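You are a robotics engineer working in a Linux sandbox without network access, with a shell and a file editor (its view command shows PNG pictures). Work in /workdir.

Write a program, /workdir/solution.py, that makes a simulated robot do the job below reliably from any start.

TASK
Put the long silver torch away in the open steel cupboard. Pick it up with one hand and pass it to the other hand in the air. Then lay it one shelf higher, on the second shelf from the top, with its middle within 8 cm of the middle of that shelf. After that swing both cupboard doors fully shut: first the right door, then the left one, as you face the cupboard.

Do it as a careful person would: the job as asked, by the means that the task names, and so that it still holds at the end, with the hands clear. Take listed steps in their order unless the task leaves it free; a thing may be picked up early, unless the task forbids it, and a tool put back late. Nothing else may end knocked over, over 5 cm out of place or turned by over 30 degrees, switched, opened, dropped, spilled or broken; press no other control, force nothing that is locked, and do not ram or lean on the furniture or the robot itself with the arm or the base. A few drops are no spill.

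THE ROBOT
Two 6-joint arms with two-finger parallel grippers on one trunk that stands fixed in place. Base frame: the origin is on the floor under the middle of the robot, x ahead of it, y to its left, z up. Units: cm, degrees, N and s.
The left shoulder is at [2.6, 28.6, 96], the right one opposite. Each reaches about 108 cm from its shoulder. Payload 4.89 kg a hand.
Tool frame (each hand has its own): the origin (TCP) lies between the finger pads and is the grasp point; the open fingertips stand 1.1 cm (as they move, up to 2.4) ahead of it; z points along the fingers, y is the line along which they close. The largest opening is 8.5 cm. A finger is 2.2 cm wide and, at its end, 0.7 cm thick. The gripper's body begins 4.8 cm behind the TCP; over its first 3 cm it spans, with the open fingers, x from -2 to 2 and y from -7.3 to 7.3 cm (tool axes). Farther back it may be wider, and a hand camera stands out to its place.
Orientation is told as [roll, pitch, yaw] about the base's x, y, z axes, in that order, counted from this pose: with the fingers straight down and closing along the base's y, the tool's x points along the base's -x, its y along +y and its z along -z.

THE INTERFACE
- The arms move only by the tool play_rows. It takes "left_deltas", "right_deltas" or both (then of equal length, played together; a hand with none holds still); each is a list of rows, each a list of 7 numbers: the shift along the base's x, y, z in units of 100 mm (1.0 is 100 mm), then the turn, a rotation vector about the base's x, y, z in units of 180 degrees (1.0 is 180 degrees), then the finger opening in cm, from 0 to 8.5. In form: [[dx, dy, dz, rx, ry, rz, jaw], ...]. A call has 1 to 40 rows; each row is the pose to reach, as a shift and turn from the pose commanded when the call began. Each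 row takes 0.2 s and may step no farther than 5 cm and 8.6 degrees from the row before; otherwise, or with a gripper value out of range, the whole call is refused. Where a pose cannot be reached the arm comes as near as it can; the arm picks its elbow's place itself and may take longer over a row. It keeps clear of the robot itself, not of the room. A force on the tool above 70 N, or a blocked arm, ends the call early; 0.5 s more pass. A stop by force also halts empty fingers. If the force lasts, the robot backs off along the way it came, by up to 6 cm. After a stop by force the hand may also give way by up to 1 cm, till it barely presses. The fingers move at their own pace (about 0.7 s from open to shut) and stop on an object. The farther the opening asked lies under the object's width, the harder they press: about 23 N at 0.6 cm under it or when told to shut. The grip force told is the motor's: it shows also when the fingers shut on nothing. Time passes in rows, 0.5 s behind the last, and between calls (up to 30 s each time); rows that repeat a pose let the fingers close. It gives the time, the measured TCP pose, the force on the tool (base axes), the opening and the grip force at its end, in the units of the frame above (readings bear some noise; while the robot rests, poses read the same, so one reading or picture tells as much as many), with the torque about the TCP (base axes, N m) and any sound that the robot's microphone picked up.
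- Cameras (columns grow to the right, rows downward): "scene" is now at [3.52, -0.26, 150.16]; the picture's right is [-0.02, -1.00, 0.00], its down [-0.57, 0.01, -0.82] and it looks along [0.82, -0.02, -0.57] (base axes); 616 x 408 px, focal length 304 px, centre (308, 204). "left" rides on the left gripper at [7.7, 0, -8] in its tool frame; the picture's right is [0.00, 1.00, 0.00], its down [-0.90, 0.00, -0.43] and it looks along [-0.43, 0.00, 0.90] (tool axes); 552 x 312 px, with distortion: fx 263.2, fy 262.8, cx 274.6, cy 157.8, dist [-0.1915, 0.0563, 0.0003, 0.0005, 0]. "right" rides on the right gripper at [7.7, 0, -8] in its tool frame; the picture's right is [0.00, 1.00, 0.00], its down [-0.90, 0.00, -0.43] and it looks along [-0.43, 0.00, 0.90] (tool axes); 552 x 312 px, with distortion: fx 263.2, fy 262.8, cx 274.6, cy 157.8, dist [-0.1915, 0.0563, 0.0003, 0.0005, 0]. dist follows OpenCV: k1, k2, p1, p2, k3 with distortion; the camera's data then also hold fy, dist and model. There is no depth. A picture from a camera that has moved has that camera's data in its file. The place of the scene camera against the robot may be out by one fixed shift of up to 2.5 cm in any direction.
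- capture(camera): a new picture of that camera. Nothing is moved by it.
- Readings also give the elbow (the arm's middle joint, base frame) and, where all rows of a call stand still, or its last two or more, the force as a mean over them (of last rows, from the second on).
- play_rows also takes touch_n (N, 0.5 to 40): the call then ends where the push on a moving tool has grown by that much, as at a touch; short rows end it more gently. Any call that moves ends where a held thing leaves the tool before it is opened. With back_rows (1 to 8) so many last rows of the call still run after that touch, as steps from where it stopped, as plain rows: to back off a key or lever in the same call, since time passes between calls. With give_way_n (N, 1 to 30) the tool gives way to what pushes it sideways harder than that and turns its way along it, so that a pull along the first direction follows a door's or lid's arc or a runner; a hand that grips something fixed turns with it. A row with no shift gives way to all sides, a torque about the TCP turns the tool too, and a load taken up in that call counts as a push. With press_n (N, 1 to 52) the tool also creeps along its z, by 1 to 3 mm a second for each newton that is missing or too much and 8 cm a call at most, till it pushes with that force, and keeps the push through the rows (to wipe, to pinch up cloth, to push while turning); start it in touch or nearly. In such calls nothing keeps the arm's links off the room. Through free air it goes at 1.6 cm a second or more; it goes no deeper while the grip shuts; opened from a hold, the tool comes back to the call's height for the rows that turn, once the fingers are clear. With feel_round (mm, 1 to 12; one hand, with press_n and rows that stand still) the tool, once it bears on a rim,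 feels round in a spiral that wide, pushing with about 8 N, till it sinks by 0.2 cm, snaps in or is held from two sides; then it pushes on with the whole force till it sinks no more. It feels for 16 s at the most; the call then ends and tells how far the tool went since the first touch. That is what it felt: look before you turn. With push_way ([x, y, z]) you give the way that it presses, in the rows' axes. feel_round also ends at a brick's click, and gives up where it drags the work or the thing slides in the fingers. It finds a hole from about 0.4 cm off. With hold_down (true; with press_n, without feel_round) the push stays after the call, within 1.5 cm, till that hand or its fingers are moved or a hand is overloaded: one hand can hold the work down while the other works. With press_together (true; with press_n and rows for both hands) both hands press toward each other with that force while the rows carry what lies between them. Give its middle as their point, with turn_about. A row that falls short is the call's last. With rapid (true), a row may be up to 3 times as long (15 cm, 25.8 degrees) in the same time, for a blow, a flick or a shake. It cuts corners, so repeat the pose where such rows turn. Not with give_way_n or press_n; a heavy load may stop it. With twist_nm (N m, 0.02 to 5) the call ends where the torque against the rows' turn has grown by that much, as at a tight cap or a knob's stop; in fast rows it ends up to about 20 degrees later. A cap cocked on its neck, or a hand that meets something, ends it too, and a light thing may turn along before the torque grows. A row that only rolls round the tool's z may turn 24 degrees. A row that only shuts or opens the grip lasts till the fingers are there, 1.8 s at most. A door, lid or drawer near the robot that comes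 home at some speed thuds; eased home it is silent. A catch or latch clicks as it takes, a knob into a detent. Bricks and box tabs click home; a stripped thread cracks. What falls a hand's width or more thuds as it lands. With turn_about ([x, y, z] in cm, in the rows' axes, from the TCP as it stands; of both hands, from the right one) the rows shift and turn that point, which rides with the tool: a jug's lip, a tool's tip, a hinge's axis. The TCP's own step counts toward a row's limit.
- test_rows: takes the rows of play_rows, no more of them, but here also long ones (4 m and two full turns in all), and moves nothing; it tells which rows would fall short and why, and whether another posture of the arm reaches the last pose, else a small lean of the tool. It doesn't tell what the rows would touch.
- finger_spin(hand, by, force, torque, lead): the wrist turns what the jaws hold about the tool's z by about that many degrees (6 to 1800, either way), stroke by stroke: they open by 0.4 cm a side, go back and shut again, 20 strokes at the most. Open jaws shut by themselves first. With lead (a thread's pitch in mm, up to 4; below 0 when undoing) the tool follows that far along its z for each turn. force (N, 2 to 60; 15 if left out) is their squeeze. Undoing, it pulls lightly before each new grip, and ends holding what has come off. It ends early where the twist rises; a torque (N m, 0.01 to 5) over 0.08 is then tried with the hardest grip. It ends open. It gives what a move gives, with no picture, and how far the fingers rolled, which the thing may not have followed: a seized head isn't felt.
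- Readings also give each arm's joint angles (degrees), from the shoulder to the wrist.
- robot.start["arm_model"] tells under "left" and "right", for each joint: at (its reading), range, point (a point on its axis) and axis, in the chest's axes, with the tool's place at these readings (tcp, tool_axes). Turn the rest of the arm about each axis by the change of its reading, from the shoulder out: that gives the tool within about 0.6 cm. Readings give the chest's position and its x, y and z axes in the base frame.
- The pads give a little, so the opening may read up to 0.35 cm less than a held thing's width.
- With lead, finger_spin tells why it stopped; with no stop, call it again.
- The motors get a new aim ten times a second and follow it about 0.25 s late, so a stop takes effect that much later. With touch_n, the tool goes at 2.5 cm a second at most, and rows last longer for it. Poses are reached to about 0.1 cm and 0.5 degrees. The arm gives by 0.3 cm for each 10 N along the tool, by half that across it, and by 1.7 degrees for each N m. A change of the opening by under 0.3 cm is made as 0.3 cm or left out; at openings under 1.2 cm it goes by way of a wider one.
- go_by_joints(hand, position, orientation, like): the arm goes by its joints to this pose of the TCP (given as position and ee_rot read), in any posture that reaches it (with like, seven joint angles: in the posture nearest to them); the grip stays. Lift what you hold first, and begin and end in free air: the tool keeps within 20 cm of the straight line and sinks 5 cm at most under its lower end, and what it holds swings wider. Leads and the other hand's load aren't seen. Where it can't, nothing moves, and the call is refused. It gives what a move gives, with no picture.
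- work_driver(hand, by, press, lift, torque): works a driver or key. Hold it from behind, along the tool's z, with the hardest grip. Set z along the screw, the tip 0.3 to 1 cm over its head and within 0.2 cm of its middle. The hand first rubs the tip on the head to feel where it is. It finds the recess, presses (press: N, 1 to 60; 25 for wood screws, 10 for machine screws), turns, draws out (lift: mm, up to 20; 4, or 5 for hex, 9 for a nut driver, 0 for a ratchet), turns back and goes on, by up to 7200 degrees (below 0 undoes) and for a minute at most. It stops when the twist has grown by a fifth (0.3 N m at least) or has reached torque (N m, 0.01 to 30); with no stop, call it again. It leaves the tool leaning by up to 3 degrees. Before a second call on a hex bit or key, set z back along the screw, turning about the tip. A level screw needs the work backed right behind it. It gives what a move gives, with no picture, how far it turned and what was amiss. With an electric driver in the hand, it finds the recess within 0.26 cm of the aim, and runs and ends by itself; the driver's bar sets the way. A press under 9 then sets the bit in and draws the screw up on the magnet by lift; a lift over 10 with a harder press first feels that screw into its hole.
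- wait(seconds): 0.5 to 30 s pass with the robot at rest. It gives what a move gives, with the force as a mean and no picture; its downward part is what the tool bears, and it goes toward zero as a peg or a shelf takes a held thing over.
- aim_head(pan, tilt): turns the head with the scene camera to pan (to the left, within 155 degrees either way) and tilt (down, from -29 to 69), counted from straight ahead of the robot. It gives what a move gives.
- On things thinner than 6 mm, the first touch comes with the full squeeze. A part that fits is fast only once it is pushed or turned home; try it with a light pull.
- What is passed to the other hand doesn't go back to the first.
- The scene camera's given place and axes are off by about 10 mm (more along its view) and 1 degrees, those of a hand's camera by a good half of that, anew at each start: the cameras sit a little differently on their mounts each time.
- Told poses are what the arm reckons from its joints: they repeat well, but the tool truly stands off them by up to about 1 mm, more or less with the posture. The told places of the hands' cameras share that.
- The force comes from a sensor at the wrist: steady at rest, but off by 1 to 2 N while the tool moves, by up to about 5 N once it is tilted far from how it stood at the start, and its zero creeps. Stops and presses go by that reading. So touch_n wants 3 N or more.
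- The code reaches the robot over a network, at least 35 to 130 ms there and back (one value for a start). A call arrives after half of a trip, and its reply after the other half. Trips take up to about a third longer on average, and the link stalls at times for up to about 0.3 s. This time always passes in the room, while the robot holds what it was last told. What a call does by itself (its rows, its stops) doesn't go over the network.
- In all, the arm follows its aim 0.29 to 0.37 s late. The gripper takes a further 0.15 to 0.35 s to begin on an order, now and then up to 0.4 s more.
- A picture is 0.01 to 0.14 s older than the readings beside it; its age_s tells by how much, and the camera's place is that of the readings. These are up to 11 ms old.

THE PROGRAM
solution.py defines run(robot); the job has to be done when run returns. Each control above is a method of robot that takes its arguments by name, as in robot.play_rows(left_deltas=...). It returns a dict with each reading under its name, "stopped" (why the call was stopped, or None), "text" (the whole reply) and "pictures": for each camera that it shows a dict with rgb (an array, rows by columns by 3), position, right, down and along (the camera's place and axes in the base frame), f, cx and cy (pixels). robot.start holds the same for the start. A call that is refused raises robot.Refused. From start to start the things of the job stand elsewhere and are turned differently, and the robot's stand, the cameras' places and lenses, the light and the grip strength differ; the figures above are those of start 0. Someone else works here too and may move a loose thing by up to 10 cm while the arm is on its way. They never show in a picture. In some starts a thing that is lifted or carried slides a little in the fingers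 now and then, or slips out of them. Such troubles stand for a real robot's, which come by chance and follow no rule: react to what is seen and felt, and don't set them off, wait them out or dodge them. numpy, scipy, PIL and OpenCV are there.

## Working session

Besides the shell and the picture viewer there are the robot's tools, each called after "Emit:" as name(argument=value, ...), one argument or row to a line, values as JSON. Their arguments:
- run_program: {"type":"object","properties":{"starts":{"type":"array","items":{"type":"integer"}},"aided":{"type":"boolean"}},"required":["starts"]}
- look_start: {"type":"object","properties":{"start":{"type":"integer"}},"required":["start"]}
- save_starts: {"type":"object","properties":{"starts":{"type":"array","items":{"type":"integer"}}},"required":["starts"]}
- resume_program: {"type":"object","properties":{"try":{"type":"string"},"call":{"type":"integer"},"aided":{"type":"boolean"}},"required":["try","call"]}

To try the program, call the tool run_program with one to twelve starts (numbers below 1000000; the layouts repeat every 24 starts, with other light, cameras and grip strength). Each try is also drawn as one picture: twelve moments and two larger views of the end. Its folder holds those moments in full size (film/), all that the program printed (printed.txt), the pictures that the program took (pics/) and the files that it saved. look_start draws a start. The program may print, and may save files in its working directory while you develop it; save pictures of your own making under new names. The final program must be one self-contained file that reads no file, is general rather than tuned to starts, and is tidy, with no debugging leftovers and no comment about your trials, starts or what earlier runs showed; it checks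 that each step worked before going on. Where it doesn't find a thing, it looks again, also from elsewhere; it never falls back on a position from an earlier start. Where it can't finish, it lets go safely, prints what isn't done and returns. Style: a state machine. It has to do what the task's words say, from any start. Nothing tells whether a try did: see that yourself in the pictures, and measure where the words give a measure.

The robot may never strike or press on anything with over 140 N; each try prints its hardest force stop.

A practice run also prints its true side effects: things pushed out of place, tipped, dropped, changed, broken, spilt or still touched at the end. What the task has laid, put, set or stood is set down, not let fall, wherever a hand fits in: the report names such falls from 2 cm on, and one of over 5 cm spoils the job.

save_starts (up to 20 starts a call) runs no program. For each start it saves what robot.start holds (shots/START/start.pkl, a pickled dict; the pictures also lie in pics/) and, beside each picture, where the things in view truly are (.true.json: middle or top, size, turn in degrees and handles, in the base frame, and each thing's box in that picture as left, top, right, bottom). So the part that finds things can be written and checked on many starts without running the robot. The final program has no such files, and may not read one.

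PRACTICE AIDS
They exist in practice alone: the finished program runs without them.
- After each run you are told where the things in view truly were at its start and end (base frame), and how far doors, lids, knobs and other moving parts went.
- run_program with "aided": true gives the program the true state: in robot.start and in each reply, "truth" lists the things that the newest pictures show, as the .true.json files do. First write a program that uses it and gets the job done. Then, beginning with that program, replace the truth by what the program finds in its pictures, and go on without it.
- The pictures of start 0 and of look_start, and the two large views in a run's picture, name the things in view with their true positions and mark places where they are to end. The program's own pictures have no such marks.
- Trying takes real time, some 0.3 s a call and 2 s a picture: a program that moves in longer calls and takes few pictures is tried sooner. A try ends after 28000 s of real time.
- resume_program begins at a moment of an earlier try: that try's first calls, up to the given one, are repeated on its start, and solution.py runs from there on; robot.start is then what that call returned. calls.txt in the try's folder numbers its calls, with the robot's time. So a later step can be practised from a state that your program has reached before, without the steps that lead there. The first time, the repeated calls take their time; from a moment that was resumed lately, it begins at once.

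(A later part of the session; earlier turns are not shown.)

```bash
cd /workdir && cat src/58_torch.py src/60_things.py src/70_holds.py
```

```text
# ---------------------------------------------------------------- the torch in a picture

# The torch from its tail to its lens: place along the axis from the middle, and radius.
TORCH_HALF, BODY_RADIUS, HEAD_RADIUS, SWITCH_PLACE = 8.3, 1.5, 2.2, 0.8
TORCH_PROFILE = np.array([(-TORCH_HALF, BODY_RADIUS), (2.3, BODY_RADIUS), (4.0, HEAD_RADIUS), (TORCH_HALF, HEAD_RADIUS)])
TORCH_LEAN, TORCH_REST = 0.057, 1.98  # how it lies: the slope of its axis and the height of its middle
TAIL_RIM, LENS_RIM = -8.0, 8.15


def torch_radius(place):
    return np.interp(place, *TORCH_PROFILE.T)


def lying(poses, level):
    """Middle and axis (toward the lens) of a torch that lies at x, y, yaw."""
    x, y, yaw = np.moveaxis(np.asarray(poses, float), -1, 0)
    return (np.stack([x, y, np.full_like(x, level + TORCH_REST)], -1),
            unit(np.stack([np.cos(yaw), np.sin(yaw), np.full_like(x, TORCH_LEAN)], -1)))


def torch_balls(middle, axis):
    places = np.array([-7.1, -5.6, -4.1, -2.6, -1.1, 0.4, 1.9, 3.3, 4.9, 6.5])
    return np.column_stack([middle + places[:, None] * axis, torch_radius(places) + 0.1])


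def marks(places, spreads, ring=0, face=0, out=0.0):
    """Spots on the torch. Spread 0 faces the eye and 1 is the outline; on an end face, 1 is the far side."""
    return [(place, spread, ring, face, torch_radius(place) + out, (torch_radius(place + 0.1) - torch_radius(place - 0.1)) / 0.2)
            for place in places for spread in spreads]


ARC, BAND = (-0.7, -0.35, 0.0, 0.35, 0.7), (-0.35, 0.0, 0.35)
GROUPS = {
    'body': marks((-7.3, -5.5, -4.3, -3.1, -1.9, -0.7, 0.5, 1.7), (-1, 1)),
    'cone': marks((2.8, 3.5), (-1, 1)),
    'head': marks((4.5, 5.5, 6.8, 7.6), (-1, 1)),
    'grooves': marks((5.2, 5.8, 6.4), ARC, 1),
    'lensrim': marks((LENS_RIM,), ARC, 1),
    'tailrim': marks((TAIL_RIM,), ARC, 1),
    'lensback': marks((LENS_RIM,), (-0.85, -0.62, 0.62, 0.85, 1.0), 1, 1),
    'tailback': marks((TAIL_RIM,), (-0.85, -0.62, 0.62, 0.85, 1.0), 1, -1),
    'lens': marks((LENS_RIM,), (-0.7, -0.35, 0.0, 0.35, 0.7, 1.0), 1, 1, -1.1),
    'waist': marks((-6.3,), BAND, 1),
    'knurl': marks((-4.5, -3.0, -1.5), BAND),
    'plain': marks((-7.2, 2.6, 4.2, 7.3), BAND),
    'beside': marks((-7.0, -4.0, -1.0, 1.5, 5.0, 7.5), (-1, 1), out=0.9),
    'beyond': marks((-9.3, 9.3), (-0.5, 0.5), 1),
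    'switch': marks(SWITCH_PLACE + np.array([-1.6, -0.4, 0.4, 1.6]), np.linspace(-0.85, 0.85, 7), out=0.2),
}
MARKS = np.array(sum(GROUPS.values(), []), np.float32)
MEMBER = np.repeat(np.eye(len(GROUPS), dtype=np.float32), [len(g) for g in GROUPS.values()], axis=0)


def torch_marks(view, middle, axis):
    """Pixels of the marks, the direction of the edge expected at each, and how much of each the torch lets the eye see."""
    place, spread, ring, face, radius, flare = MARKS.T
    middle, axis = (np.asarray(v, np.float32)[..., None, :] for v in (middle, axis))
    sight = view.eye.astype(np.float32) - middle
    along = (sight * axis).sum(-1)
    toward = sight - along[..., None] * axis
    off = np.linalg.norm(toward, axis=-1) + 1e-4
    toward = toward / off[..., None]
    beside = np.cross(axis, toward)
    limit = (radius + flare * (along - place)) / off
    angle = spread * np.where(face != 0, np.float32(np.pi), np.arccos(np.clip(limit, -1, 1)))
    cos, sin = np.cos(angle), np.sin(angle)
    outward = cos[..., None] * toward + sin[..., None] * beside
    points = middle + place[:, None] * axis + radius[:, None] * outward
    ways = np.where(ring[:, None] > 0, cos[..., None] * beside - sin[..., None] * toward, axis + flare[:, None] * outward)
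    far = np.hypot(along - place, off)
    seen = np.where(face != 0, np.clip(4 * face * (along - place) / far, 0, 1), (limit < 1) * np.clip(1.5 * off / far, ring, 1))
    for disc, size in ((TAIL_RIM, BODY_RADIUS), (4.0, HEAD_RADIUS), (LENS_RIM, HEAD_RADIUS)):
        share = (disc - place) / (along - place + 1e-6)
        crossing = np.hypot(radius * cos * (1 - share) + off * share, radius * sin * (1 - share))
        seen = seen * ~((share > 0) & (share < 1) & (crossing < size - 0.1))
    pixels = view.project(points)
    return pixels, unit(view.project(points + 0.05 * ways) - pixels + 1e-9), seen


class Sight:
    """The edges of a view, where a torch could show in it."""

    def __init__(self, view, usable, far):
        self.view, self.usable, self.scale, self._fields = view, usable, view.focal[0] / far, {}
        slope = view.slopes(1.0)
        size = np.linalg.norm(slope, axis=-1) + 1e-9
        way = slope / size[..., None]
        grid = np.dstack(np.meshgrid(*map(np.arange, view.size))).astype(np.float32)
        crest = size >= np.maximum(*(cv2.remap(size, grid + s * way, None, cv2.INTER_LINEAR) for s in (-1, 1)))
        grain = GRAIN * np.median(size) + FLOOR + HALO * cv2.dilate(size, np.ones((7, 7)))
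        strength = usable * crest * size ** 3 / (size ** 3 + grain ** 3)
        self.edges = strength[..., None] * np.dstack([way[..., 1] ** 2 - way[..., 0] ** 2, -2 * way.prod(-1), np.ones_like(size)])

    def fields(self, blur):
        """Edges spread out by the blur (cm), and the brightness."""
        if blur not in self._fields:
            size = np.hypot(blur * self.scale, 0.8)
            spread = cv2.GaussianBlur(self.edges, (0, 0), size) * np.float32([2.5 * size, 2.5 * size, 5.0])
            self._fields[blur] = np.dstack([spread, self.usable]), cv2.GaussianBlur(self.view.light, (0, 0), 0.15 * self.scale)
        return self._fields[blur]

    def features(self, middle, axis, blur):
        pixels, ways, seen = torch_marks(self.view, middle, axis)
        edges, light = self.fields(blur)
        cos2, sin2, busy, usable = np.moveaxis(self.view.sample(edges, pixels), -1, 0)
        aligned = np.tanh(cos2 * (ways[..., 0] ** 2 - ways[..., 1] ** 2) + sin2 * 2 * ways.prod(-1))
        shape = pixels.shape[:-2] + (4, 7)
        bright = self.view.sample(light, pixels[..., -28:, :]).reshape(shape)
        dark = np.clip((bright[..., ::3, :].min(-2) - bright[..., 1:3, :].max(-2)) / 0.3, 0, 1)
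        switch = (dark * (seen * usable)[..., -28:].reshape(shape).min(-2)).max(-1)
        return np.concatenate([(seen * aligned) @ MEMBER, (seen * np.minimum(busy, 1)) @ MEMBER, (seen * usable) @ MEMBER, switch[..., None]], -1)


GRAIN, FLOOR, HALO = 2.5, 0.01, 0.15

# ---------------------------------------------------------------- finding the things on the shelves

BIN_HALF, BIN_HEIGHT = np.array([11.75, 7.5]), 12.5
ROUND_THINGS = {TORCH_SHELF: (2.9, 3.5, 7.8), GOAL_SHELF: (5.6, 5.6, 7.5)}  # coloured radius, radius, height


def torch_outline(middle, axis, eye):
    """Points on the torch's outline as the eye sees it, and the direction of the outline at each."""
    places = np.array([-7.4, -5.6, -4.3, -3.0, -1.7, -0.4, 0.8, 1.8, 2.7, 3.4, 4.5, 5.6, 6.7, 7.8])
    flare = (torch_radius(places + 0.1) - torch_radius(places - 0.1)) / 0.2
    middle, axis = middle[..., None, :], axis[..., None, :]
    sideways = np.cross(axis, middle - eye)
    far = np.linalg.norm(sideways, axis=-1, keepdims=True)
    sideways = sideways / far
    third = np.cross(axis, sideways)
    radii = torch_radius(places)[:, None]
    radii = radii / np.sqrt(np.maximum(1 - (radii / far) ** 2, 0.1))
    points = [middle + places[:, None] * axis + s * radii * sideways for s in (-1, 1)]
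    ways = [axis + s * flare[:, None] * sideways for s in (-1, 1)]
    angles = np.radians([-45.0, -15.0, 15.0, 45.0])[:, None]
    for end, radius in ((-TORCH_HALF, 1.25), (TORCH_HALF, 2.1)):
        sight = middle + end * axis - eye
        rim = third * -np.sign((third * sight).sum(-1, keepdims=True) * (end * axis * sight).sum(-1, keepdims=True))
        points.append(middle + end * axis + radius * (np.cos(angles) * rim + np.sin(angles) * sideways))
        ways.append(np.cos(angles) * sideways - np.sin(angles) * rim)
    return np.concatenate(points, -2), np.concatenate(ways, -2)


def torch_match(view, usable, middle, axis, coarse):
    """How well each torch's outline is in the picture, where it is usable; coarse is the blur in cm."""
    far = np.linalg.norm(middle.reshape(-1, 3).mean(0) - view.eye)
    blur = float(np.clip(np.round(2 * coarse * view.focal[0] / far) / 2, 1.0, 7.0))
    pixels, normals = edge_normals(view, *torch_outline(middle, axis, view.eye))
    return (edge_match(view, pixels, normals, blur, 0.08) * view.sample(usable, pixels)).mean(-1)


def shelf_grid(cupboard, level, step, front=0.0):
    xs, ys = np.arange(SHELF_FRONT + front, SHELF_BACK - 1, step), np.arange(1 - SHELF_HALF, SHELF_HALF - 1, step)
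    return cupboard.to_base(np.stack(np.meshgrid(xs, ys, [level]), -1).reshape(-1, 3))


def shelf_sight(view, cupboard, level, things, far):
    """The view's edges on and around a shelf, without those of the shelf itself, the robot and the things."""
    rays = cv2.resize(view.rays(), tuple(map(int, view.size)))
    reach = max(view.eye[2] - level, 0.0) / np.maximum(-rays[..., 2], 1e-3)
    x, y, _ = np.moveaxis(cupboard.from_base(view.eye + reach[..., None] * rays), -1, 0)
    on = ((x > SHELF_FRONT) & (x < SHELF_BACK) & (np.abs(y) < SHELF_HALF)).astype(np.float32)
    around = (x > SHELF_FRONT - 12.0) & (x < SHELF_BACK + 6.0) & (np.abs(y) < SHELF_HALF + 3.0)
    border = cv2.morphologyEx(on, cv2.MORPH_GRADIENT, np.ones((7, 7)))
    free = view.depths(cupboard.prisms(spare=0.0)) > reach - 6.0
    for thing in things:
        if thing[4] == level:
            free &= thing_pixels(view, thing) == 0
    usable = (0.4 + 0.6 * on) * around * free * (1 - border) * (1 - cv2.dilate(np.maximum(*view.tints()), np.ones((5, 5))))
    return Sight(view, cv2.erode(usable.astype(np.float32), np.ones((3, 3)), borderValue=0), far)


def thing_pixels(view, thing):
    x, y, half_x, half_y, low, high, yaw, radius = thing
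    angles = np.radians(np.arange(5.0, 360.0, 20.0))
    ring = np.column_stack([np.cos(angles), np.sin(angles)])
    rim = (np.sign(ring) * [half_x, half_y] + (radius + 0.2) * ring) @ turn(2, yaw)[:2, :2].T + [x, y]
    pixels = view.project(np.array([(*spot, z) for spot in rim for z in np.linspace(low, high, 4)]))
    pixels = pixels[pixels[:, 0] > -999].round().astype(np.int32)
    mask = np.zeros(view.size[::-1], np.uint8)
    return cv2.fillConvexPoly(mask, cv2.convexHull(pixels), 1) if len(pixels) else mask


def shelf_pixels(view, cupboard, level, things=(), wide=False):
    return shelf_sight(view, cupboard, level, things, 30).usable
torch_pixels = shelf_pixels


def settle_torch(score, pose, rng):
    """The best pose near this one or near it turned end for end, and its score."""
    found = []
    for start in (pose, pose + [0.0, 0.0, np.pi]):
        near, _ = climb(lambda p: score(p, 0.3), start, [0.8, 0.8, 0.1], rng, 4, 100)
        found.append(climb(lambda p: score(p, 0.1), near, [0.2, 0.2, 0.03], rng, 5, 100))
    return max(found, key=lambda f: f[1])


def find_torch(views, cupboard, level, things, rng):
    """The likeliest x, y and yaw of the torch on a shelf, and its match in each view."""
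    grid = shelf_grid(cupboard, level + TORCH_REST, 0.9, -1.0)
    masks, busy = [torch_pixels(view, cupboard, level, things) for view in views], np.zeros(len(grid))
    for view, mask in zip(views, masks):
        slope = np.linalg.norm(view.slopes(1.0), axis=-1)
        span_px = 1.5 * view.focal[0] / np.linalg.norm(grid.mean(0) - view.eye)
        busy += view.sample(cv2.GaussianBlur(slope ** 2 / (slope ** 2 + 0.1 ** 2) * mask, (0, 0), span_px), view.project(grid))

    def score(poses, coarse):
        return sum(torch_match(view, mask, *lying(poses, level), coarse) for view, mask in zip(views, masks))

    spots = grid[np.argsort(-busy)[:700], :2]
    poses = np.array([(x, y, yaw) for yaw in np.radians(np.arange(0.0, 360.0, 9.0)) for x, y in spots])
    scores = np.concatenate([score(part, 0.45) for part in np.array_split(poses, 10)])
    found = []
    for _ in range(5):
        pose = poses[scores.argmax()]
        scores[(np.hypot(*(poses - pose)[:, :2].T) < 2.5) & (np.abs(wrap(poses[:, 2] - pose[2])) < 0.5)] = -9.0
        found.append(settle_torch(score, pose, rng))
    pose = max(found, key=lambda f: f[1])[0]
    return pose, [float(torch_match(view, mask, *lying(pose, level), 0.1)) for view, mask in zip(views, masks)]


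def refind_torch(view, cupboard, level, things, pose, rng):
    """The torch's pose near the expected one, and its match."""
    mask = torch_pixels(view, cupboard, level, things, wide=True)
    return settle_torch(lambda poses, coarse: torch_match(view, mask, *lying(poses, level), coarse), pose, rng)


def find_bin(views, depths, blues, cupboard, rng):
    """The blue bin on the torch's shelf as a block, or None."""
    half = BIN_HALF - 0.5
    rim = [(x, s * half[1], 0.4) for x in np.linspace(-half[0], half[0], 7) for s in (-1, 1)]
    rim += [(s * half[0], y, 0.4) for y in np.linspace(-half[1], half[1], 5) for s in (-1, 1)]
    rim += [(x, s * half[1], BIN_HEIGHT - 0.6) for x in np.linspace(-4.0, half[0], 5) for s in (-1, 1)]
    rim += [(-half[0], s * half[1], z) for z in (2.5, 5.0) for s in (-1, 1)]
    around = [(-half[0] - 1.6, y, 0.0) for y in np.linspace(-half[1], half[1], 8)]
    around += [(x, s * (half[1] + 1.6), 0.0) for x in np.linspace(-half[0], -4.0, 4) for s in (-1, 1)]
    signs = np.repeat([1.0, -1.0], [len(rim), len(around)])
    filled = [ndimage.binary_fill_holes(blue > 0.5).astype(np.float32) for blue in blues]

    def score(poses):
        points = np.array(rim + around) @ np.swapaxes(turn(2, poses[:, 2]), 1, 2)
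        points = points + np.column_stack([poses[:, :2], np.full(len(poses), TORCH_SHELF)])[:, None]
        return sum((view.shows(points, depth) * signs * (2 * view.sample(mask, view.project(points)) - 1)).mean(1)
                   for view, depth, mask in zip(views, depths, filled))

    poses = np.array([(x, y, cupboard.yaw + yaw) for x, y, _ in shelf_grid(cupboard, 0.0, 1.5, 4.0) for yaw in (-0.3, 0.0, 0.3)])
    pose, top = climb(score, poses[score(poses).argmax()], [1.0, 1.0, 0.1], rng)
    return prism(*pose[:2], *BIN_HALF, TORCH_SHELF, TORCH_SHELF + BIN_HEIGHT, pose[2]) if top > 0.45 else None


def round_match(view, depth, tint, spots, level):
    """How well a coloured upright cylinder shows at each spot, and how much of it could be seen."""
    radius, outer, height = ROUND_THINGS[level]
    toward = unit((view.eye - spots) * [1, 1, 0])[:, None]
    beside = np.cross(UP, toward)
    angles, highs = (a.reshape(-1, 1) for a in np.meshgrid(np.radians([-60, -30, 0, 30, 60]), [1.0, 2.5, 4.0, 5.2]))
    inner = spots[:, None] + radius * (np.cos(angles) * toward + np.sin(angles) * beside) + highs * UP
    around = np.array([(0, 1, 2), (0, -1, 2), (0, 1, 4), (0, -1, 4), (1, 0, 0), (0.8, 0.6, 0), (0.8, -0.6, 0), (0, 0, height)])
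    rest = spots[:, None] + (outer + 0.3) * (around[:, :1] * toward + around[:, 1:2] * beside) + around[:, 2:] * UP
    seen = view.shows(inner, depth, 1.0)
    spill = (view.shows(rest, depth, 1.0) * view.sample(tint, view.project(rest))).mean(1)
    return (seen * (1.5 * view.sample(tint, view.project(inner)) - 0.5)).mean(1) - 0.7 * spill, seen.mean(1)


def find_things(views, cupboard, known, rng):
    """The bin, the spools and the tape as blocks; known ones stay where the views cannot tell."""
    depths = [view.depths(cupboard.prisms(spare=0.0)) for view in views]
    tints = [view.tints() for view in views]
    old_bin = [t for t in known if not t[7]]
    new_bin = find_bin(views, depths, [blue for blue, _ in tints], cupboard, rng)
    things = [new_bin] if new_bin else old_bin
    depths = [np.minimum(depth, view.depths(things, [])) for view, depth in zip(views, depths)]
    blanks = [(view.depths(things, []) > 900).astype(np.float32) for view in views]
    for level, (_, radius, height) in ROUND_THINGS.items():
        grid = shelf_grid(cupboard, level, 0.6, 1.0)
        for colour in (0, 1):
            def score(spots):
                return sum(round_match(view, depth, tint[colour] * blank, spots, level)[0]
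                           for view, depth, tint, blank in zip(views, depths, tints, blanks))

            scores = score(grid)
            while scores.max() > 0.5:
                x, y, _ = grid[scores.argmax()]
                things.append(prism(x, y, 0.0, 0.0, level, level + height, rounding=radius))
                scores[np.hypot(grid[:, 0] - x, grid[:, 1] - y) < 2 * radius] = -9.0
    for thing in known:
        spot = np.array([[thing[0], thing[1], thing[4]]])
        if thing[7] and not any(t[7] and t[4] == thing[4] and np.hypot(t[0] - thing[0], t[1] - thing[1]) < thing[7] for t in things):
            looks = [round_match(view, depth, np.maximum(*tint), spot, thing[4]) for view, depth, tint in zip(views, depths, tints)]
            if not any(seen[0] > 0.7 and match[0] < -0.2 for match, seen in looks):
                things.append(thing)
    return things

# ---------------------------------------------------------------- holds on the torch
# A hold is the place along the torch that is nearest to the TCP, the offset of its axis from the TCP,
# and its angle from the tool's x toward the tool's z.

def held(hold, tcp, rot):
    """Middle and axis of the torch in a hand."""
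    place, offset, angle = np.moveaxis(np.asarray(hold, float), -1, 0)[..., None]
    axis = np.cos(angle) * rot[..., 0] + np.sin(angle) * rot[..., 2]
    normal = np.cos(angle) * rot[..., 2] - np.sin(angle) * rot[..., 0]
    return tcp + offset * normal - place * axis, axis


def hold_pose(hold, middle, axis, side):
    """The tool's pose for a hold, with the hand on this side of the torch."""
    place, offset, angle = np.moveaxis(np.asarray(hold, float), -1, 0)[..., None]
    normal = -unit(side - (side * axis).sum(-1, keepdims=True) * axis) * np.sign(np.cos(angle))
    x, z = np.cos(angle) * axis - np.sin(angle) * normal, np.sin(angle) * axis + np.cos(angle) * normal
    return middle + place * axis - offset * normal, np.stack([x, np.cross(z, x), z], -1)


def from_above(axis, roll):
    return np.cos(roll)[..., None] * UP + np.sin(roll)[..., None] * np.cross(axis, UP)


def torch_gaps(balls, middle, axis):
    """Gap of each ball to the torch."""
    offsets = balls[:, :3] - middle[..., None, :]
    along = (offsets * axis[..., None, :]).sum(-1)
    out = np.sqrt(np.maximum((offsets ** 2).sum(-1) - along ** 2, 0)) - torch_radius(along)
    over = np.abs(along) - TORCH_HALF
    return np.hypot(np.maximum(out, 0), np.maximum(over, 0)) + np.minimum(np.maximum(out, over), 0) - balls[:, 3]


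def lowest(tcp, rot, jaw):
    """Height of the hand's lowest point."""
    balls = hand_balls(jaw)
    return tcp[..., 2] + (rot[..., 2, :] @ balls[:, :3].T - balls[:, 3]).min(-1)


def pad_touch(holds, width):
    """How far the pads reach past the torch's axis, and the places where their line of touch begins and ends."""
    place, offset, angle = np.moveaxis(np.asarray(holds, float), -1, 0)
    cos, sin, tip = np.cos(angle) + 1e-9, np.sin(angle) + 1e-9, fingertip_reach(width)
    sides = np.sort([(x + offset * sin) / cos for x in (-PAD_HALF, PAD_HALF)], axis=0)
    ends = np.sort([(z - offset * cos) / sin for z in (tip - PAD_LENGTH, tip)], axis=0)
    bite = tip * np.abs(cos) + PAD_HALF * np.abs(sin) - offset * np.sign(cos)
    return bite, place + np.maximum(sides[0], ends[0]), place + np.minimum(sides[1], ends[1])


def hand_sight(view, tcp):
    """The view's edges but for those of the robot's parts in front of a held torch."""
    far = np.linalg.norm(tcp - view.eye)
    return Sight(view, cv2.erode((view.depths([]) > far + 1.5).astype(np.float32), np.ones((3, 3)), borderValue=0), far)


def find_hold(views, tcp, rot, expected, rng):
    """The hold that the views show, and its match."""
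    masks = [cv2.erode((view.depths([]) > np.linalg.norm(tcp - view.eye) + 1.5).astype(np.float32), np.ones((3, 3)), borderValue=0)
             for view in views]

    def score(holds, coarse):
        return sum(torch_match(view, mask, *held(holds, tcp, rot), coarse) for view, mask in zip(views, masks))

    def refine(start):
        near, _ = climb(lambda h: score(h, 0.25), start, [0.5, 0.4, 0.06], rng, 4, 100)
        return climb(lambda h: score(h, 0.08), near, [0.15, 0.12, 0.02], rng, 5, 100)

    holds = np.stack(np.meshgrid(np.arange(-9.0, 9.1, 0.8), np.arange(-2.4, 2.5, 0.6),
                                 expected[2] + np.radians(np.arange(-120.0, 121.0, 5.0))), -1).reshape(-1, 3)
    scores = score(holds, 0.4)
    found = []
    for _ in range(4):
        start = holds[scores.argmax()]
        scores[np.all(np.abs(holds - start) < [1.7, 1.3, 0.2], axis=1)] = -9.0
        found.append(refine(start))
    kept, moved = refine(expected), max(found, key=lambda f: f[1])
    return moved if moved[1] > kept[1] + 0.05 else kept
```

```bash
cd /workdir && cat src/75_plans.py
```

```text
# ---------------------------------------------------------------- planning
# Each planner tries many poses at random and keeps those with the most to spare.

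Reach = namedtuple("Reach", "worth hold pose at away")
Passing = namedtuple("Passing", "giver_joints hold side")
GRIP_ZONES = {2 * BODY_RADIUS: (-TORCH_HALF, 2.2), 2 * HEAD_RADIUS: (3.9, TORCH_HALF)}
BALANCE_PLACE = 1.0
END_ON = np.arctan2(LENS_PLACE[2], LENS_PLACE[0])  # held at this angle, the torch points at the hand's camera
SHELF_OPENING, AIR_OPENING, STAND_OFF, DOOR_STAND_OFF = 2.0, 3.2, 10.0, 5.0


def hold_width(hold):
    return 2 * (HEAD_RADIUS if pad_touch(hold, 4.0)[2] > 3.3 else BODY_RADIUS)


def slack(q):
    """From 0 to 1: how far the joints are from their limits."""
    return np.nan_to_num(np.clip(np.minimum(q - JOINT_LOW, JOINT_HIGH - q).min(-1) / 0.15, 0, 1))


def judge_holds(holds, width):
    """What each hold on the part of the torch with this width is worth."""
    bite, first, last = pad_touch(holds, width)
    margin = np.minimum(first - GRIP_ZONES[width][0], GRIP_ZONES[width][1] - last)
    gaps = torch_gaps(hand_balls(width), *held(holds + [0.6, 0.0, 0.0], np.zeros(3), np.eye(3)))
    room = gaps[:, PAD_BALLS:].min(1)
    worth = (4.0 * np.minimum(bite, 2.0) + np.minimum(margin, 1.5) + np.minimum(room, 1.2) - 0.6 * np.abs(np.sin(holds[:, 2]))
             - 0.7 * (last > SWITCH_PLACE - 1.3) * (first < SWITCH_PLACE + 1.3) - 0.3 * np.abs((first + last) / 2 - BALANCE_PLACE)
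             + 3.0 * np.minimum(np.abs(np.sin(holds[:, 2] - END_ON)), 0.85))
    return np.where((bite > 1.0) & (margin > 0.2) & (room > 0.3) & (gaps.min(1) > -0.1), worth, -np.inf)


def judge_reaches(space, level, width, trials, cost, hold, clearance):
    """Holds, tool poses at the torch and away from it, worth and room for each trial."""
    flip, place, tilt, roll, rise, back, twist = trials[:, 3:].T
    middle, axis = lying(trials[:, :3], level)
    side = from_above(axis, roll)
    holds = np.column_stack([place, np.zeros(len(place)), np.where(flip, np.pi - tilt, tilt)]) if hold is None else np.tile(hold, (len(trials), 1))
    tcp, rot = hold_pose(holds, middle, axis, side)
    sunk = level - np.minimum(lowest(tcp, rot, width), lowest(tcp, rot, space.jaw))
    if hold is None:
        raised = np.maximum((sunk + clearance) / side[:, 2], -0.5)
        holds[:, 1] = np.where(flip, -raised, raised)
        tcp, worth = tcp + raised[:, None] * side, judge_holds(holds, width)
    else:
        raised = np.maximum(sunk + 0.1, 0)
        tcp, worth = tcp + raised[:, None] * UP, np.where(raised < 1.6, -6.0 * raised, -np.inf)
    off = rise[:, None] * side - back[:, None] * rot[..., 2]
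    away = tcp + off, hold_pose(holds, middle, axis, from_above(axis, roll + twist))[1]
    q, q_away = inverse(space.hand, tcp, rot), inverse(space.hand, *away)
    worth += (1.5 * np.minimum(slack(q), slack(q_away)) - (cost(trials[:, :3]) if cost else 0.0) - np.abs(roll) - np.abs(twist)
              + 0.3 * np.minimum(off[:, 2], 7.0) + 0.1 * np.minimum(-(off * rot[..., 2]).sum(1), 9.0))
    usable = np.flatnonzero(np.isfinite(worth + q[:, 0] + q_away[:, 0]) & (off[:, 2] > 4.0))
    room = np.full(len(trials), -np.inf)
    for part in np.array_split(usable[np.argsort(-worth[usable])], len(usable) // 800 + 1)[:5]:
        if (room > 2.2).sum() < 60:
            room[part] = np.minimum(np.minimum(space.gap(q[part]), space.gap(q_away[part])), 2.5)
    return holds, (tcp, rot), away, worth, room


def shelf_reaches(space, level, poses, rng, cost=None, hold=None, clearance=0.25):
    """Ways for a hand to be at a lying torch, in any hold or the given one; the best first.

    With a function that tells their cost, poses near those given are tried too.
    """
    found = []
    for width in GRIP_ZONES if hold is None else [hold_width(hold)]:
        opened = space._replace(jaw=width + SHELF_OPENING)
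        first, last = GRIP_ZONES[width]
        low, high = np.array([[first, -1.15, -0.55, 0, 2, -0.6], [last, 1.15, 0.55, 6, 9, 0.6]])
        spread = np.r_[np.array([8.0, 16.0, 1.5]) * bool(cost), 0.0, high - low]
        trials = np.column_stack([poses, rng.integers(2, size=len(poses)), rng.uniform(low, high, (len(poses), 6))])
        for scatter in (0.12, 0.08, 0.05, 0.03, None):
            holds, at, away, worth, room = judge_reaches(opened, level, width, trials, cost, hold, clearance)
            order = np.argsort(-worth - 3.0 * room)[:min(np.isfinite(room).sum(), 100)]
            if scatter is None or not len(order) or (len(trials) == len(poses) and (room > 2.2).sum() >= 60):
                break
            trials = np.tile(trials[order], (30, 1))
            trials[len(order):] += scatter * spread * rng.normal(size=trials[len(order):].shape)
            trials[:, 4:] = np.clip(trials[:, 4:], low, high)
        for i in order[:50]:
            tcps, rots = straight(at[0][i], at[1][i], away[0][i], away[1][i], np.linspace(0, 1, 7))
            spare = opened.gap(inverse(space.hand, tcps, rots)).min()
            middle, axis = lying(trials[i, :3], level)
            past = torch_gaps(hand_balls(opened.jaw), apply(rots.swapaxes(1, 2), middle - tcps), axis @ rots).min()
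            torch = torch_balls(middle, axis)
            swept = prism_gaps(torch[:, :3] + (tcps - tcps[0])[:, None], torch[:, 3], space.prisms).min(1)
            if spare > 0.8 and past > 0.3 and swept.min() > (min(swept[0], 0.5) - 0.2 if hold is None else 1.0):
                found.append(Reach(worth[i] + 2.0 * min(spare, 2.5) + min(past, 0.9) + min(swept.min(), 2.0), holds[i],
                                   trials[i, :3], (tcps[0], rots[0]), (tcps[-1], rots[-1])))
    return sorted(found, key=lambda reach: -reach.worth)


def hand_cover(jaw, tcp, rot):
    balls = hand_balls(jaw)
    return tcp[..., None, :] + balls[:, :3] @ np.swapaxes(rot, -1, -2), balls[:, 3]


def plan_passing(giver, taker, hold, lays, joints, region, rng):
    """Where the giver offers the torch and how the taker grips it, so that it can lay it down; None if nowhere."""
    count = 60000
    rot = Rotation.random(count, rng).as_matrix()
    tcp = rng.uniform(*region, (count, 3))
    tcp[:count // 10], rot[:count // 10] = forward(giver.hand, joints[giver.hand])
    choice, side = rng.integers(len(lays), size=count), rng.normal(size=(count, 3))
    holds = np.array([lay.hold for lay in lays])[choice]
    tcp2, rot2 = hold_pose(holds, *held(hold, tcp, rot), side)
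    q, q2 = inverse(giver.hand, tcp, rot), inverse(taker.hand, tcp2, rot2)
    back = inverse(giver.hand, tcp - STAND_OFF * rot[..., 2], rot)
    back2 = inverse(taker.hand, tcp2 - STAND_OFF * rot2[..., 2], rot2)
    ends = np.array([inverse(taker.hand, *lay.away) for lay in lays])[choice]
    worth = (np.array([lay.worth for lay in lays])[choice] + 2.0 * np.minimum.reduce([slack(j) for j in (q, q2, back, back2)])
             - 0.02 * (span(q, joints[giver.hand]) + span(q2, ends) + 0.5 * span(back2, joints[taker.hand])))
    usable = np.flatnonzero(np.isfinite(worth + back[:, 0]) & (np.abs(holds[:, 0] - hold[0]) > 3.0))
    usable = usable[np.argsort(-worth[usable])[:2500]]
    room = np.minimum(np.minimum(giver.gap(q[usable]), taker.gap(q2[usable])), 5.0)
    usable, room = usable[room > 2.0], room[room > 2.0]
    apart = ball_gap(*hand_cover(giver.jaw, tcp[usable], rot[usable]), *hand_cover(taker.jaw, tcp2[usable], rot2[usable]))
    best = (-np.inf, None)
    for i in usable[np.argsort(-worth[usable] - 0.6 * room - 1.5 * np.minimum(apart, 3.0))[:40]]:
        steps = np.linspace(0.0, STAND_OFF, 6)[:, None]
        leaving = inverse(giver.hand, tcp[i] - steps * rot[i, :, 2], rot[i])
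        coming = inverse(taker.hand, tcp2[i] - steps * rot2[i, :, 2], rot2[i])
        room = min(giver.gap(leaving).min(), taker.gap(coming).min())
        if room > 2.0:
            (mine, radii), (theirs, other_radii) = body_balls(giver.hand, leaving, giver.jaw), body_balls(taker.hand, coming, taker.jaw)
            apart = min(ball_gap(mine[0], radii, theirs, other_radii).min(), ball_gap(mine, radii, theirs[0], other_radii).min())
            total = worth[i] + 0.6 * min(room, 5.0) + 1.5 * min(apart, 3.0)
            if apart > 1.0 and total > best[0]:
                best = (total, Passing(q[i], holds[i], side[i]))
    return best[1]


def push_poses(cupboard, side, face, style, angles):
    """Tool poses with the shut fingertips on a door's front (face 1) or back (-1), at these angles of the door.

    A style is the distance from the hinge, the height, the tool's slant to the open and to the shut door, its pitch
    and its roll. Also gives the way out of that face, and how far the rest of the hand stays behind the fingertips.
    """
    radius, height, open_slant, shut_slant, pitch, roll = style
    hinge, along, out = (np.array(part) for part in zip(*(cupboard.door_axes(side, angle) for angle in angles)))
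    spot, out = hinge + radius * along + (DOOR_FRONT if face > 0 else DOOR_BACK) * out + height * UP, face * out
    slant = (shut_slant + (open_slant - shut_slant) * np.asarray(angles) / np.radians(100.0))[:, None]
    behind = np.cos(slant) * out + np.sin(slant) * along
    rot = tool_frame(-np.cos(pitch) * behind - np.sin(pitch) * UP, np.cross(UP, behind)) @ turn(2, roll)
    centres, radii = hand_cover(0.0, np.zeros(3), rot)
    ahead = radii - (centres * out[:, None]).sum(-1)
    tips = ahead[:, :PAD_BALLS].max(1)
    return spot + tips[:, None] * out, rot, out, (tips - ahead[:, PAD_BALLS:].max(1)).min()


def plan_push(space, cupboard, side, face, target, joints, rng):
    """Styles for pushing a door to the target angle, the best first."""
    angles = np.linspace(cupboard.doors[side], target, 9)
    low, high = np.array([[24.0, 84.0, -0.3, -0.8, -0.3, -np.pi], [35.0, 140.0, 0.8, 0.7, 0.8, np.pi]])
    found = []
    for trial in range(1500):
        style = rng.uniform(low, high)
        if trial > 700 and found:
            style = np.clip(max(found, key=lambda f: f[0])[1] + 0.08 * (high - low) * rng.normal(size=6), low, high)
        tcp, rot, out, spare = push_poses(cupboard, side, face, style, angles)
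        ends = [0, len(angles) - 1]
        q = inverse(space.hand, np.vstack([tcp, tcp[ends] + DOOR_STAND_OFF * out[ends]]), np.vstack([rot, rot[ends]]))
        if spare > 1.0 and np.isfinite(q).all() and np.abs(np.diff(q[:len(angles)], axis=0)).max() < 0.7:
            centres, radii = body_balls(space.hand, q, 0.0)
            rest = np.r_[:len(ARM_BALLS), len(ARM_BALLS) + PAD_BALLS:len(radii)]
            to_door = min(prism_gaps(balls[rest], radii[rest], cupboard.door_prisms(side, angle)).min()
                          for balls, angle in zip(centres, angles))
            room = space.gap(q).min()
            if to_door > 1.0 and room > 1.5:
                found.append((2.0 * min(to_door, 3.0) + min(room, 4.0) + 2.0 * slack(q).min() + 0.1 * style[0]
                              - 2.0 * np.hypot(style[3], style[4]) - 0.01 * span(q[0], joints), style))
    return [style for _, style in sorted(found, key=lambda f: -f[0])]


def plan_watching(space, eye, target, joints, rng):
    """Joint angles that put the hand camera near this place, looking at the target; the best first."""
    count = 3000
    eyes = eye + rng.normal(size=(count, 3)) * rng.uniform(0.0, 9.0, (count, 1)) * [1.0, 1.0, 0.4]
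    roll = rng.normal(0.0, 0.3, count) + np.pi * rng.integers(2, size=count)
    lens = tool_frame(target - eyes, -UP) @ turn(2, roll)
    rot = lens @ Rotation.from_matrix(LENS_AXES).as_matrix()
    q = inverse(space.hand, eyes - apply(rot, LENS_PLACE), rot)
    room = space.gap(q)
    worth = (np.minimum(room, 5.0) + slack(q) - 0.25 * np.linalg.norm(eyes - eye, axis=1) - 3.0 * np.abs(np.sin(roll))
             - 2.0 * (np.cos(roll) < 0) - 0.005 * span(q, joints))
    return [q[i] for i in np.argsort(-np.where(room > 2.5, worth, -np.inf))[:min(5, (room > 2.5).sum())]]


def plan_resting(space, cupboard, joints, rng):
    """Joint angles out of the way of the doors, the other arm and the head's view; the best first."""
    m = SIDE[space.hand]
    kept_free = [cupboard.block(HINGE_X - DOOR_WIDTH, 0, -200, 200, 0, 300), prism(50, -36 * m, 50, 50, 0, 300),
                 prism(-70, 0, 50, 200, 0, 300), prism(0, 0, 200, 200, 190, 300), prism(0, 0, 200, 200, 0, 85)]
    q = rng.uniform(JOINT_LOW, JOINT_HIGH, (4000, 6))
    q[:, :2] = rng.uniform([-0.4, -0.7], [0.6, 0.0], (len(q), 2))
    q[:, 5] = joints[5]
    q[0] = joints
    spare = prism_gaps(*body_balls(space.hand, q, space.jaw), kept_free).min(1)
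    usable = np.argsort(-spare)[:600]
    room = space.gap(q[usable])
    worth = np.minimum(spare[usable], 3.0) + np.minimum(room, 4.0) + slack(q[usable]) - 0.02 * span(q[usable], joints)
    return [q[usable[i]] for i in np.argsort(-worth)[:5] if room[i] > 1.0]
```

```bash
cd /workdir && cat src/90_task.py
```

```text
# ---------------------------------------------------------------- the job

GOAL_TOLERANCE, WIDEST_DOOR, MOST_VISITS = 6.5, np.radians(105.0), 8
TORCH_SEEN = 0.3


class Halt(Exception):
    """The job cannot go on."""


class Blocked(Exception):
    """A step did not go through and may be tried again."""


class Slipped(Exception):
    """The torch has left the fingers."""


class Job:
    """The state machine: each state does one step, checks it and gives the next state."""

    def __init__(self, robot):
        self.arms = Arms(robot)
        self.eyes = Eyes(self.arms)
        self.rng = np.random.default_rng(0)
        self.cupboard, self.things, self.surveys = None, [], []
        self.level, self.pose = TORCH_SHELF, None  # where the torch lies
        self.holder, self.hold = None, None  # or which hand has it, and how
        self.hand, self.reach, self.after_pick = None, None, None  # the pick that is under way
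        self.passing, self.taker, self.relay_poses = None, None, None
        self.laid, self.open_doors = False, ["right", "left"]
        self.resting = set()

    # ------------------------------------------------------------ moving

    def load(self, hand):
        return torch_balls(*held(self.hold, np.zeros(3), np.eye(3))) if hand == self.holder else None

    def bare_space(self, hand, jaw=JAW_OPEN, **options):
        """The room for an arm if the other one is out of the way."""
        return Space(hand, self.cupboard.prisms(**options) + self.things, jaw)

    def space(self, hand, **options):
        """The room for an arm as everything stands now."""
        other = OTHER[hand]
        balls = np.column_stack(body_balls(other, self.arms.joints(other), self.arms.width(other), self.load(other)))
        if self.pose is not None:
            balls = np.vstack([balls, torch_balls(*lying(self.pose, self.level))])
        return self.bare_space(hand, min(self.arms.width(hand), JAW_OPEN), **options)._replace(load=self.load(hand), balls=balls)

    def grips_torch(self, hand):
        return 2 * BODY_RADIUS - 0.7 < self.arms.width(hand) < 2 * HEAD_RADIUS + 0.5

    def check(self, stopped):
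        """Makes sure that a move went through and that the torch is still held."""
        if stopped:
            self.arms.wait(1.0)
        if self.holder and not self.grips_torch(self.holder):
            raise Slipped
        if stopped:
            raise Blocked(stopped)

    def travel(self, hand, goals, jaw=None):
        """Goes through free air to the first of the goals that can be reached; gives its index."""
        self.resting.discard(hand)
        if jaw is not None and jaw < self.arms.jaw[hand]:
            self.arms.grip(hand, jaw)
        space = self.space(hand)
        for room, index in product((3.0, 2.0, 1.3), range(len(goals))):
            path = find_path(space, self.arms.joints(hand), goals[index], self.rng, room)
            if path:
                self.check(self.arms.follow(hand, path))
                if jaw is not None and jaw > self.arms.jaw[hand]:
                    self.arms.grip(hand, jaw)
                return index
        raise Blocked(f"no way for the {hand} arm")

    def rest(self, hand):
        if hand not in self.resting:
            self.travel(hand, plan_resting(self.space(hand), self.cupboard, self.arms.joints(hand), self.rng))
            self.resting.add(hand)

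    def watch(self, hand, eye, target):
        """Takes a view with a hand camera from near this place."""
        self.travel(hand, plan_watching(self.space(hand)._replace(jaw=JAW_OPEN), eye, target, self.arms.joints(hand), self.rng), JAW_OPEN)
        return self.eyes.take(hand)

    def swing(self, hand, side, target):
        """Pushes a door until it meets its stop; gives the angle at which that was felt, or None."""
        start = self.cupboard.doors[side]
        face = 1.0 if target < start else -1.0
        space = self.space(hand, without=side)._replace(jaw=0.0)
        styles = plan_push(space, self.cupboard, side, face, target, self.arms.joints(hand), self.rng)[::12][:4]
        firsts = [push_poses(self.cupboard, side, face, style, [start]) for style in styles]
        style = styles[self.travel(hand, [inverse(hand, tcp[0] + DOOR_STAND_OFF * out[0], rot[0]) for tcp, rot, out, _ in firsts], 0.0)]

        def poses(angles):
            return push_poses(self.cupboard, side, face, style, angles)[:3]

        near = target + face * np.radians(4.0)
        tcp, rot, out = poses([start])
        self.check(self.arms.line(hand, tcp[0] + 1.5 * out[0], rot[0]))
        shares = np.linspace(0.0, 1.0, int(abs(near - start) / np.radians(1.6)) + 8)[1:]
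        first = start + face * 1.5 / style[0]
        stopped = self.arms.play(hand, *poses(first + (near - first) * (0.3 * shares + 0.35 - 0.35 * np.cos(np.pi * shares)))[:2])
        if not stopped:
            stopped = self.arms.play(hand, *poses(np.linspace(near, target - face * np.radians(3.0), 20)[1:])[:2], touch_n=20.0)
        angles = np.linspace(start, target - face * np.radians(4.0), 400)
        tcps, _, outs = poses(angles)
        nearest = np.linalg.norm(tcps - self.arms.pose(hand)[0], axis=1).argmin()
        self.cupboard.doors[side] = np.clip(angles[nearest], 0.0, WIDEST_DOOR)
        tcp, rot = self.arms.pose(hand)
        self.check(self.arms.line(hand, tcp + DOOR_STAND_OFF * outs[nearest], rot, 0.8))
        return angles[nearest] if stopped else None

    # ------------------------------------------------------------ looking and planning

    def see_hold(self, cameras):
        """Measures how the torch sits in the fingers; tells whether it has shifted by much."""
        tcp, rot = self.arms.pose(self.holder)
        views = [self.eyes.take(name) for name in cameras] + [self.eyes.glance(tcp)]
        hold, match = find_hold(views, tcp, rot, self.hold, self.rng)
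        shifted = np.any(np.abs(hold - self.hold) > [0.8, 0.8, 0.1])
        self.hold = hold
        return shifted

    def goal(self):
        return np.array([self.cupboard.x, self.cupboard.y])

    def pick_reaches(self, hand):
        return shelf_reaches(self.bare_space(hand, worked=self.level), self.level, np.tile(self.pose, (20000, 1)), self.rng)

    def goal_reaches(self, hand, hold=None):
        def cost(poses):
            off = np.linalg.norm(poses[:, :2] - self.goal(), axis=1)
            return np.where(off < GOAL_TOLERANCE - 1.0, 0.12 * off ** 2, np.inf)

        poses = np.column_stack([self.goal() + self.rng.normal(0.0, 2.5, (30000, 2)), self.rng.uniform(-np.pi, np.pi, 30000)])
        return shelf_reaches(self.bare_space(hand, worked=GOAL_SHELF), GOAL_SHELF, poses, self.rng, cost, hold, -0.3)

    def relay_reaches(self, hand):
        """Places at the front of the torch's shelf from which this hand could pick it up."""
        def cost(poses):
            middle, axis = lying(poses, TORCH_SHELF)
            feet = np.stack([middle - TORCH_HALF * axis, middle + 3.9 * axis])
            inside = self.cupboard.from_base(feet)[..., 0].min(0) - SHELF_FRONT
            points = middle[:, None] + np.linspace(-7.0, 7.0, 8)[:, None] * axis[:, None]
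            free = prism_gaps(points, HEAD_RADIUS, self.things or TRUNK).min(1)
            return np.where((inside > 1.0) & (free > 0.8), 2.0 - np.minimum(free, 2.0), np.inf)

        spots = self.cupboard.to_base(self.rng.uniform([SHELF_FRONT + 2, -35, 0], [SHELF_FRONT + 14, 35, 0], (150000, 3)))
        poses = np.column_stack([spots[:, :2], self.rng.uniform(-np.pi, np.pi, len(spots))])
        return shelf_reaches(self.bare_space(hand, worked=TORCH_SHELF), TORCH_SHELF, poses[np.isfinite(cost(poses))], self.rng, cost)

    # ------------------------------------------------------------ the states

    def survey(self):
        """Finds the cupboard and what stands in it."""
        if self.surveys:
            pan = self.rng.uniform(-25.0, 25.0)
            self.surveys.append(self.eyes.glance(np.array([100.0, pan, 80.0])))
        else:
            self.surveys = [self.eyes.view(name, self.arms.robot.start["pictures"][name]) for name in ("scene",) + HANDS]
            for view in self.surveys[1:]:
                find_fingers([view], self.rng)
        self.cupboard = locate_cupboard(self.surveys, self.eyes.mounts)
        if self.cupboard is None:
            return self.survey
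        self.things = find_things(self.surveys, self.cupboard, [], self.rng)
        for hand in HANDS:
            self.rest(hand)
        self.surveys.append(self.eyes.glance(self.cupboard.to_base([SHELF_FRONT, 0.0, 95.0])))
        self.things = find_things(self.surveys[-1:], self.cupboard, self.things, self.rng)
        return self.search

    def search(self):
        """Looks for the torch from in front of its shelf."""
        self.pose = None
        hand = self.hand or ("left" if self.cupboard.y > 0 else "right")
        self.rest(OTHER[hand])
        for level in (self.level, TORCH_SHELF + GOAL_SHELF - self.level):
            for across in (0.0, 18.0, -18.0):
                eye = self.cupboard.to_base([SHELF_FRONT - 14.0, across, level + 28.0])
                view = self.watch(hand, eye, self.cupboard.to_base([-6.0, across / 2, level]))
                if len(self.surveys) < 5:
                    self.surveys.append(view)
                    find_fingers([v for v in self.surveys if v.name == hand], self.rng)
                    fit_cupboard(self.cupboard, self.surveys, self.eyes.mounts, (5, 4, 3, 3, 2.5, 2.5))
                self.things = find_things([view], self.cupboard, self.things, self.rng)
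                pose, match = find_torch([view], self.cupboard, level, self.things, self.rng)
                if match[0] > TORCH_SEEN:
                    self.pose, self.level = pose, level
                    return self.choose
        raise Halt("the torch is on neither shelf")

    def choose(self):
        """Decides which hand picks the torch up, and what for."""
        picks = {hand: self.pick_reaches(hand) for hand in HANDS}
        lays = {hand: self.goal_reaches(hand) for hand in HANDS}
        pairs = [(picks[h][0].worth + lays[OTHER[h]][0].worth, h) for h in HANDS if picks[h] and lays[OTHER[h]]]
        movers = [hand for hand in HANDS if picks[hand]]
        if self.taker in movers:
            self.hand, self.after_pick = self.taker, self.lay
        elif pairs:
            self.hand, self.after_pick = max(pairs)[1], self.offer
        elif movers:
            self.hand, self.after_pick = movers[0], self.relay
            side = OTHER[self.hand]
            if self.cupboard.doors[side] < WIDEST_DOOR - np.radians(2.0):
                return self.widen
            self.relay_poses = [reach.pose for reach in self.relay_reaches(side)]
            if not self.relay_poses:
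                raise Halt(f"the {side} hand cannot reach the shelf")
        else:
            raise Halt("neither hand can reach the torch")
        self.reach = picks[self.hand][0]
        return self.approach

    def widen(self):
        """Opens the door that is in the other arm's way as far as it goes."""
        self.rest(OTHER[self.hand])
        self.swing(self.hand, OTHER[self.hand], WIDEST_DOOR)
        return self.choose

    def approach(self):
        """Goes over the torch and sees whether it still lies as it did."""
        hand = self.hand
        self.rest(OTHER[hand])
        self.travel(hand, [inverse(hand, *self.reach.away)], hold_width(self.reach.hold) + SHELF_OPENING)
        view = self.eyes.take(hand)
        pose, match = refind_torch(view, self.cupboard, self.level, self.things, self.pose, self.rng)
        if match < TORCH_SEEN:
            return self.search
        old, self.pose = self.pose, pose
        if np.linalg.norm(pose[:2] - old[:2]) > 1.5 or abs(wrap(pose[2] - old[2])) > 0.1:
            return self.choose
        spin = turn(2, pose[2] - old[2])
        at, away = ((np.r_[pose[:2], 0] + spin @ (tcp - np.r_[old[:2], 0]), spin @ rot) for tcp, rot in (self.reach.at, self.reach.away))
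        self.reach = self.reach._replace(pose=pose, at=at, away=away)
        space = self.bare_space(hand, self.arms.jaw[hand], worked=self.level)
        return self.pick if space.gap(inverse(hand, *straight(*at, *away, np.linspace(0, 1, 7)))).min() > 0.5 else self.choose

    def pick(self):
        """Grips the torch and lifts it."""
        hand, reach = self.hand, self.reach
        stopped = self.arms.line(hand, *reach.away) or self.arms.line(hand, *reach.at, 0.5, touch_n=8.0)
        if np.linalg.norm(self.arms.pose(hand)[0] - reach.at[0]) < 0.6:
            self.arms.grip(hand, 0.0)
        if abs(self.arms.width(hand) - hold_width(reach.hold)) > 0.5:
            self.arms.grip(hand, hold_width(reach.hold) + SHELF_OPENING)
            self.arms.line(hand, *reach.away, 1.0)
            return self.search
        self.holder, self.hold, self.pose = hand, reach.hold, None
        self.check(self.arms.line(hand, *reach.away, 1.0))
        return self.after_pick

    def relay(self):
        """Sets the torch down at the front of its shelf, where the other hand can reach it."""
        poses = np.tile(self.relay_poses, (100, 1))
        reaches = shelf_reaches(self.bare_space(self.holder, worked=TORCH_SHELF), TORCH_SHELF, poses, self.rng, hold=self.hold)
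        return self.choose if self.set_down(reaches, TORCH_SHELF) else self.relay

    def offer(self):
        """Holds the torch out and brings the other hand before it."""
        giver, taker = self.holder, OTHER[self.holder]
        lays = self.goal_reaches(taker)
        sides = sorted([0.0, self.cupboard.y])
        region = [35.0, sides[0] - 20.0, 88.0], [self.cupboard.x + HINGE_X, sides[1] + 20.0, 130.0]
        self.passing = lays and plan_passing(
            self.bare_space(giver, hold_width(self.hold) + AIR_OPENING)._replace(load=self.load(giver)),
            self.bare_space(taker, 2 * HEAD_RADIUS + AIR_OPENING), self.hold, lays,
            {hand: self.arms.joints(hand) for hand in HANDS}, region, self.rng)
        if not self.passing:
            raise Blocked("no place to pass the torch")
        if span(self.passing.giver_joints, self.arms.joints(giver)) > 1.0:
            self.rest(taker)
            self.travel(giver, [self.passing.giver_joints])
        tcp, rot = self.taking_pose()
        self.travel(taker, [inverse(taker, tcp - STAND_OFF * rot[:, 2], rot)], hold_width(self.passing.hold) + AIR_OPENING)
        return self.offer if self.see_hold(HANDS) else self.take_over

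    def taking_pose(self):
        return hold_pose(self.passing.hold, *held(self.hold, *self.arms.pose(self.holder)), self.passing.side)

    def take_over(self):
        """Grips the torch with the other hand; only then does the first let go."""
        giver, taker, hold = self.holder, OTHER[self.holder], self.passing.hold
        tcp, rot = self.taking_pose()
        back = tcp - STAND_OFF * rot[:, 2]
        stopped = self.arms.line(taker, back, rot) or self.arms.line(taker, tcp, rot, 0.5, touch_n=8.0)
        if not stopped:
            self.arms.grip(taker, 0.0)
        if stopped or abs(self.arms.width(taker) - hold_width(hold)) > 0.5:
            self.arms.grip(taker, hold_width(hold) + AIR_OPENING)
            self.check(self.arms.line(taker, back, rot))
            self.see_hold(HANDS)
            return self.offer
        self.arms.grip(giver, hold_width(self.hold) + AIR_OPENING)
        self.holder, self.taker, self.hand, self.hold = taker, taker, taker, hold
        tcp, rot = self.arms.pose(giver)
        self.check(self.arms.line(giver, tcp - STAND_OFF * rot[:, 2], rot, 1.0))
        self.see_hold(HANDS)
        return self.lay

    def lay(self):
        """Lays the torch in the middle of the shelf above and measures where it lies."""
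        self.rest(OTHER[self.holder])
        if not self.set_down(self.goal_reaches(self.holder, self.hold), GOAL_SHELF):
            return self.lay
        if self.pose is None:
            return self.search
        self.laid = np.linalg.norm(self.pose[:2] - self.goal()) < GOAL_TOLERANCE
        return self.shut_door if self.laid else self.choose

    def set_down(self, reaches, level):
        """Lowers the torch until the shelf bears it, lets go and looks at it; False if it had shifted in the fingers."""
        hand = self.holder
        reach = reaches[::8][self.travel(hand, [inverse(hand, *reach.away) for reach in reaches[::8][:4]])]
        self.level = level
        if self.see_hold([hand]):
            return False
        tcp, rot = reach.at
        self.check(self.arms.line(hand, tcp + 1.5 * UP, rot, 1.0))
        self.arms.line(hand, tcp - 1.0 * UP, rot, 0.2, touch_n=6.0)
        self.check(None)
        self.arms.grip(hand, hold_width(self.hold) + SHELF_OPENING)
        self.holder, self.pose = None, reach.pose
        self.arms.line(hand, *reach.away, 1.0)
        pose, match = refind_torch(self.eyes.take(hand), self.cupboard, level, self.things, reach.pose, self.rng)
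        self.pose = pose if match > TORCH_SEEN else None
        return True

    def shut_door(self):
        """Pushes the next door shut with the hand on its side."""
        side = self.open_doors[0]
        self.rest(OTHER[side])
        felt = self.swing(side, side, 0.0)
        if felt is not None and felt < np.radians(2.5):
            self.open_doors.pop(0)
        return self.shut_door if self.open_doors else self.withdraw

    def withdraw(self):
        """Takes the hands clear."""
        for hand in HANDS:
            self.rest(hand)

    def recover(self):
        """Takes the empty hand off the torch that it has lost."""
        hand, self.holder = self.holder, None
        self.hand = hand
        return self.search


def run(robot):
    job = Job(robot)
    state, visits = job.survey, Counter()
    try:
        while state:
            visits[state.__name__] += 1
            if visits[state.__name__] > MOST_VISITS:
                raise Halt(f"the step '{state.__name__}' keeps failing")
            try:
                state = state()
            except Slipped:
                state = job.recover
            except Blocked as why:
                print("Trying again:", why)
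    except (Halt, robot.Refused) as why:
        print("Not done:", why)
```

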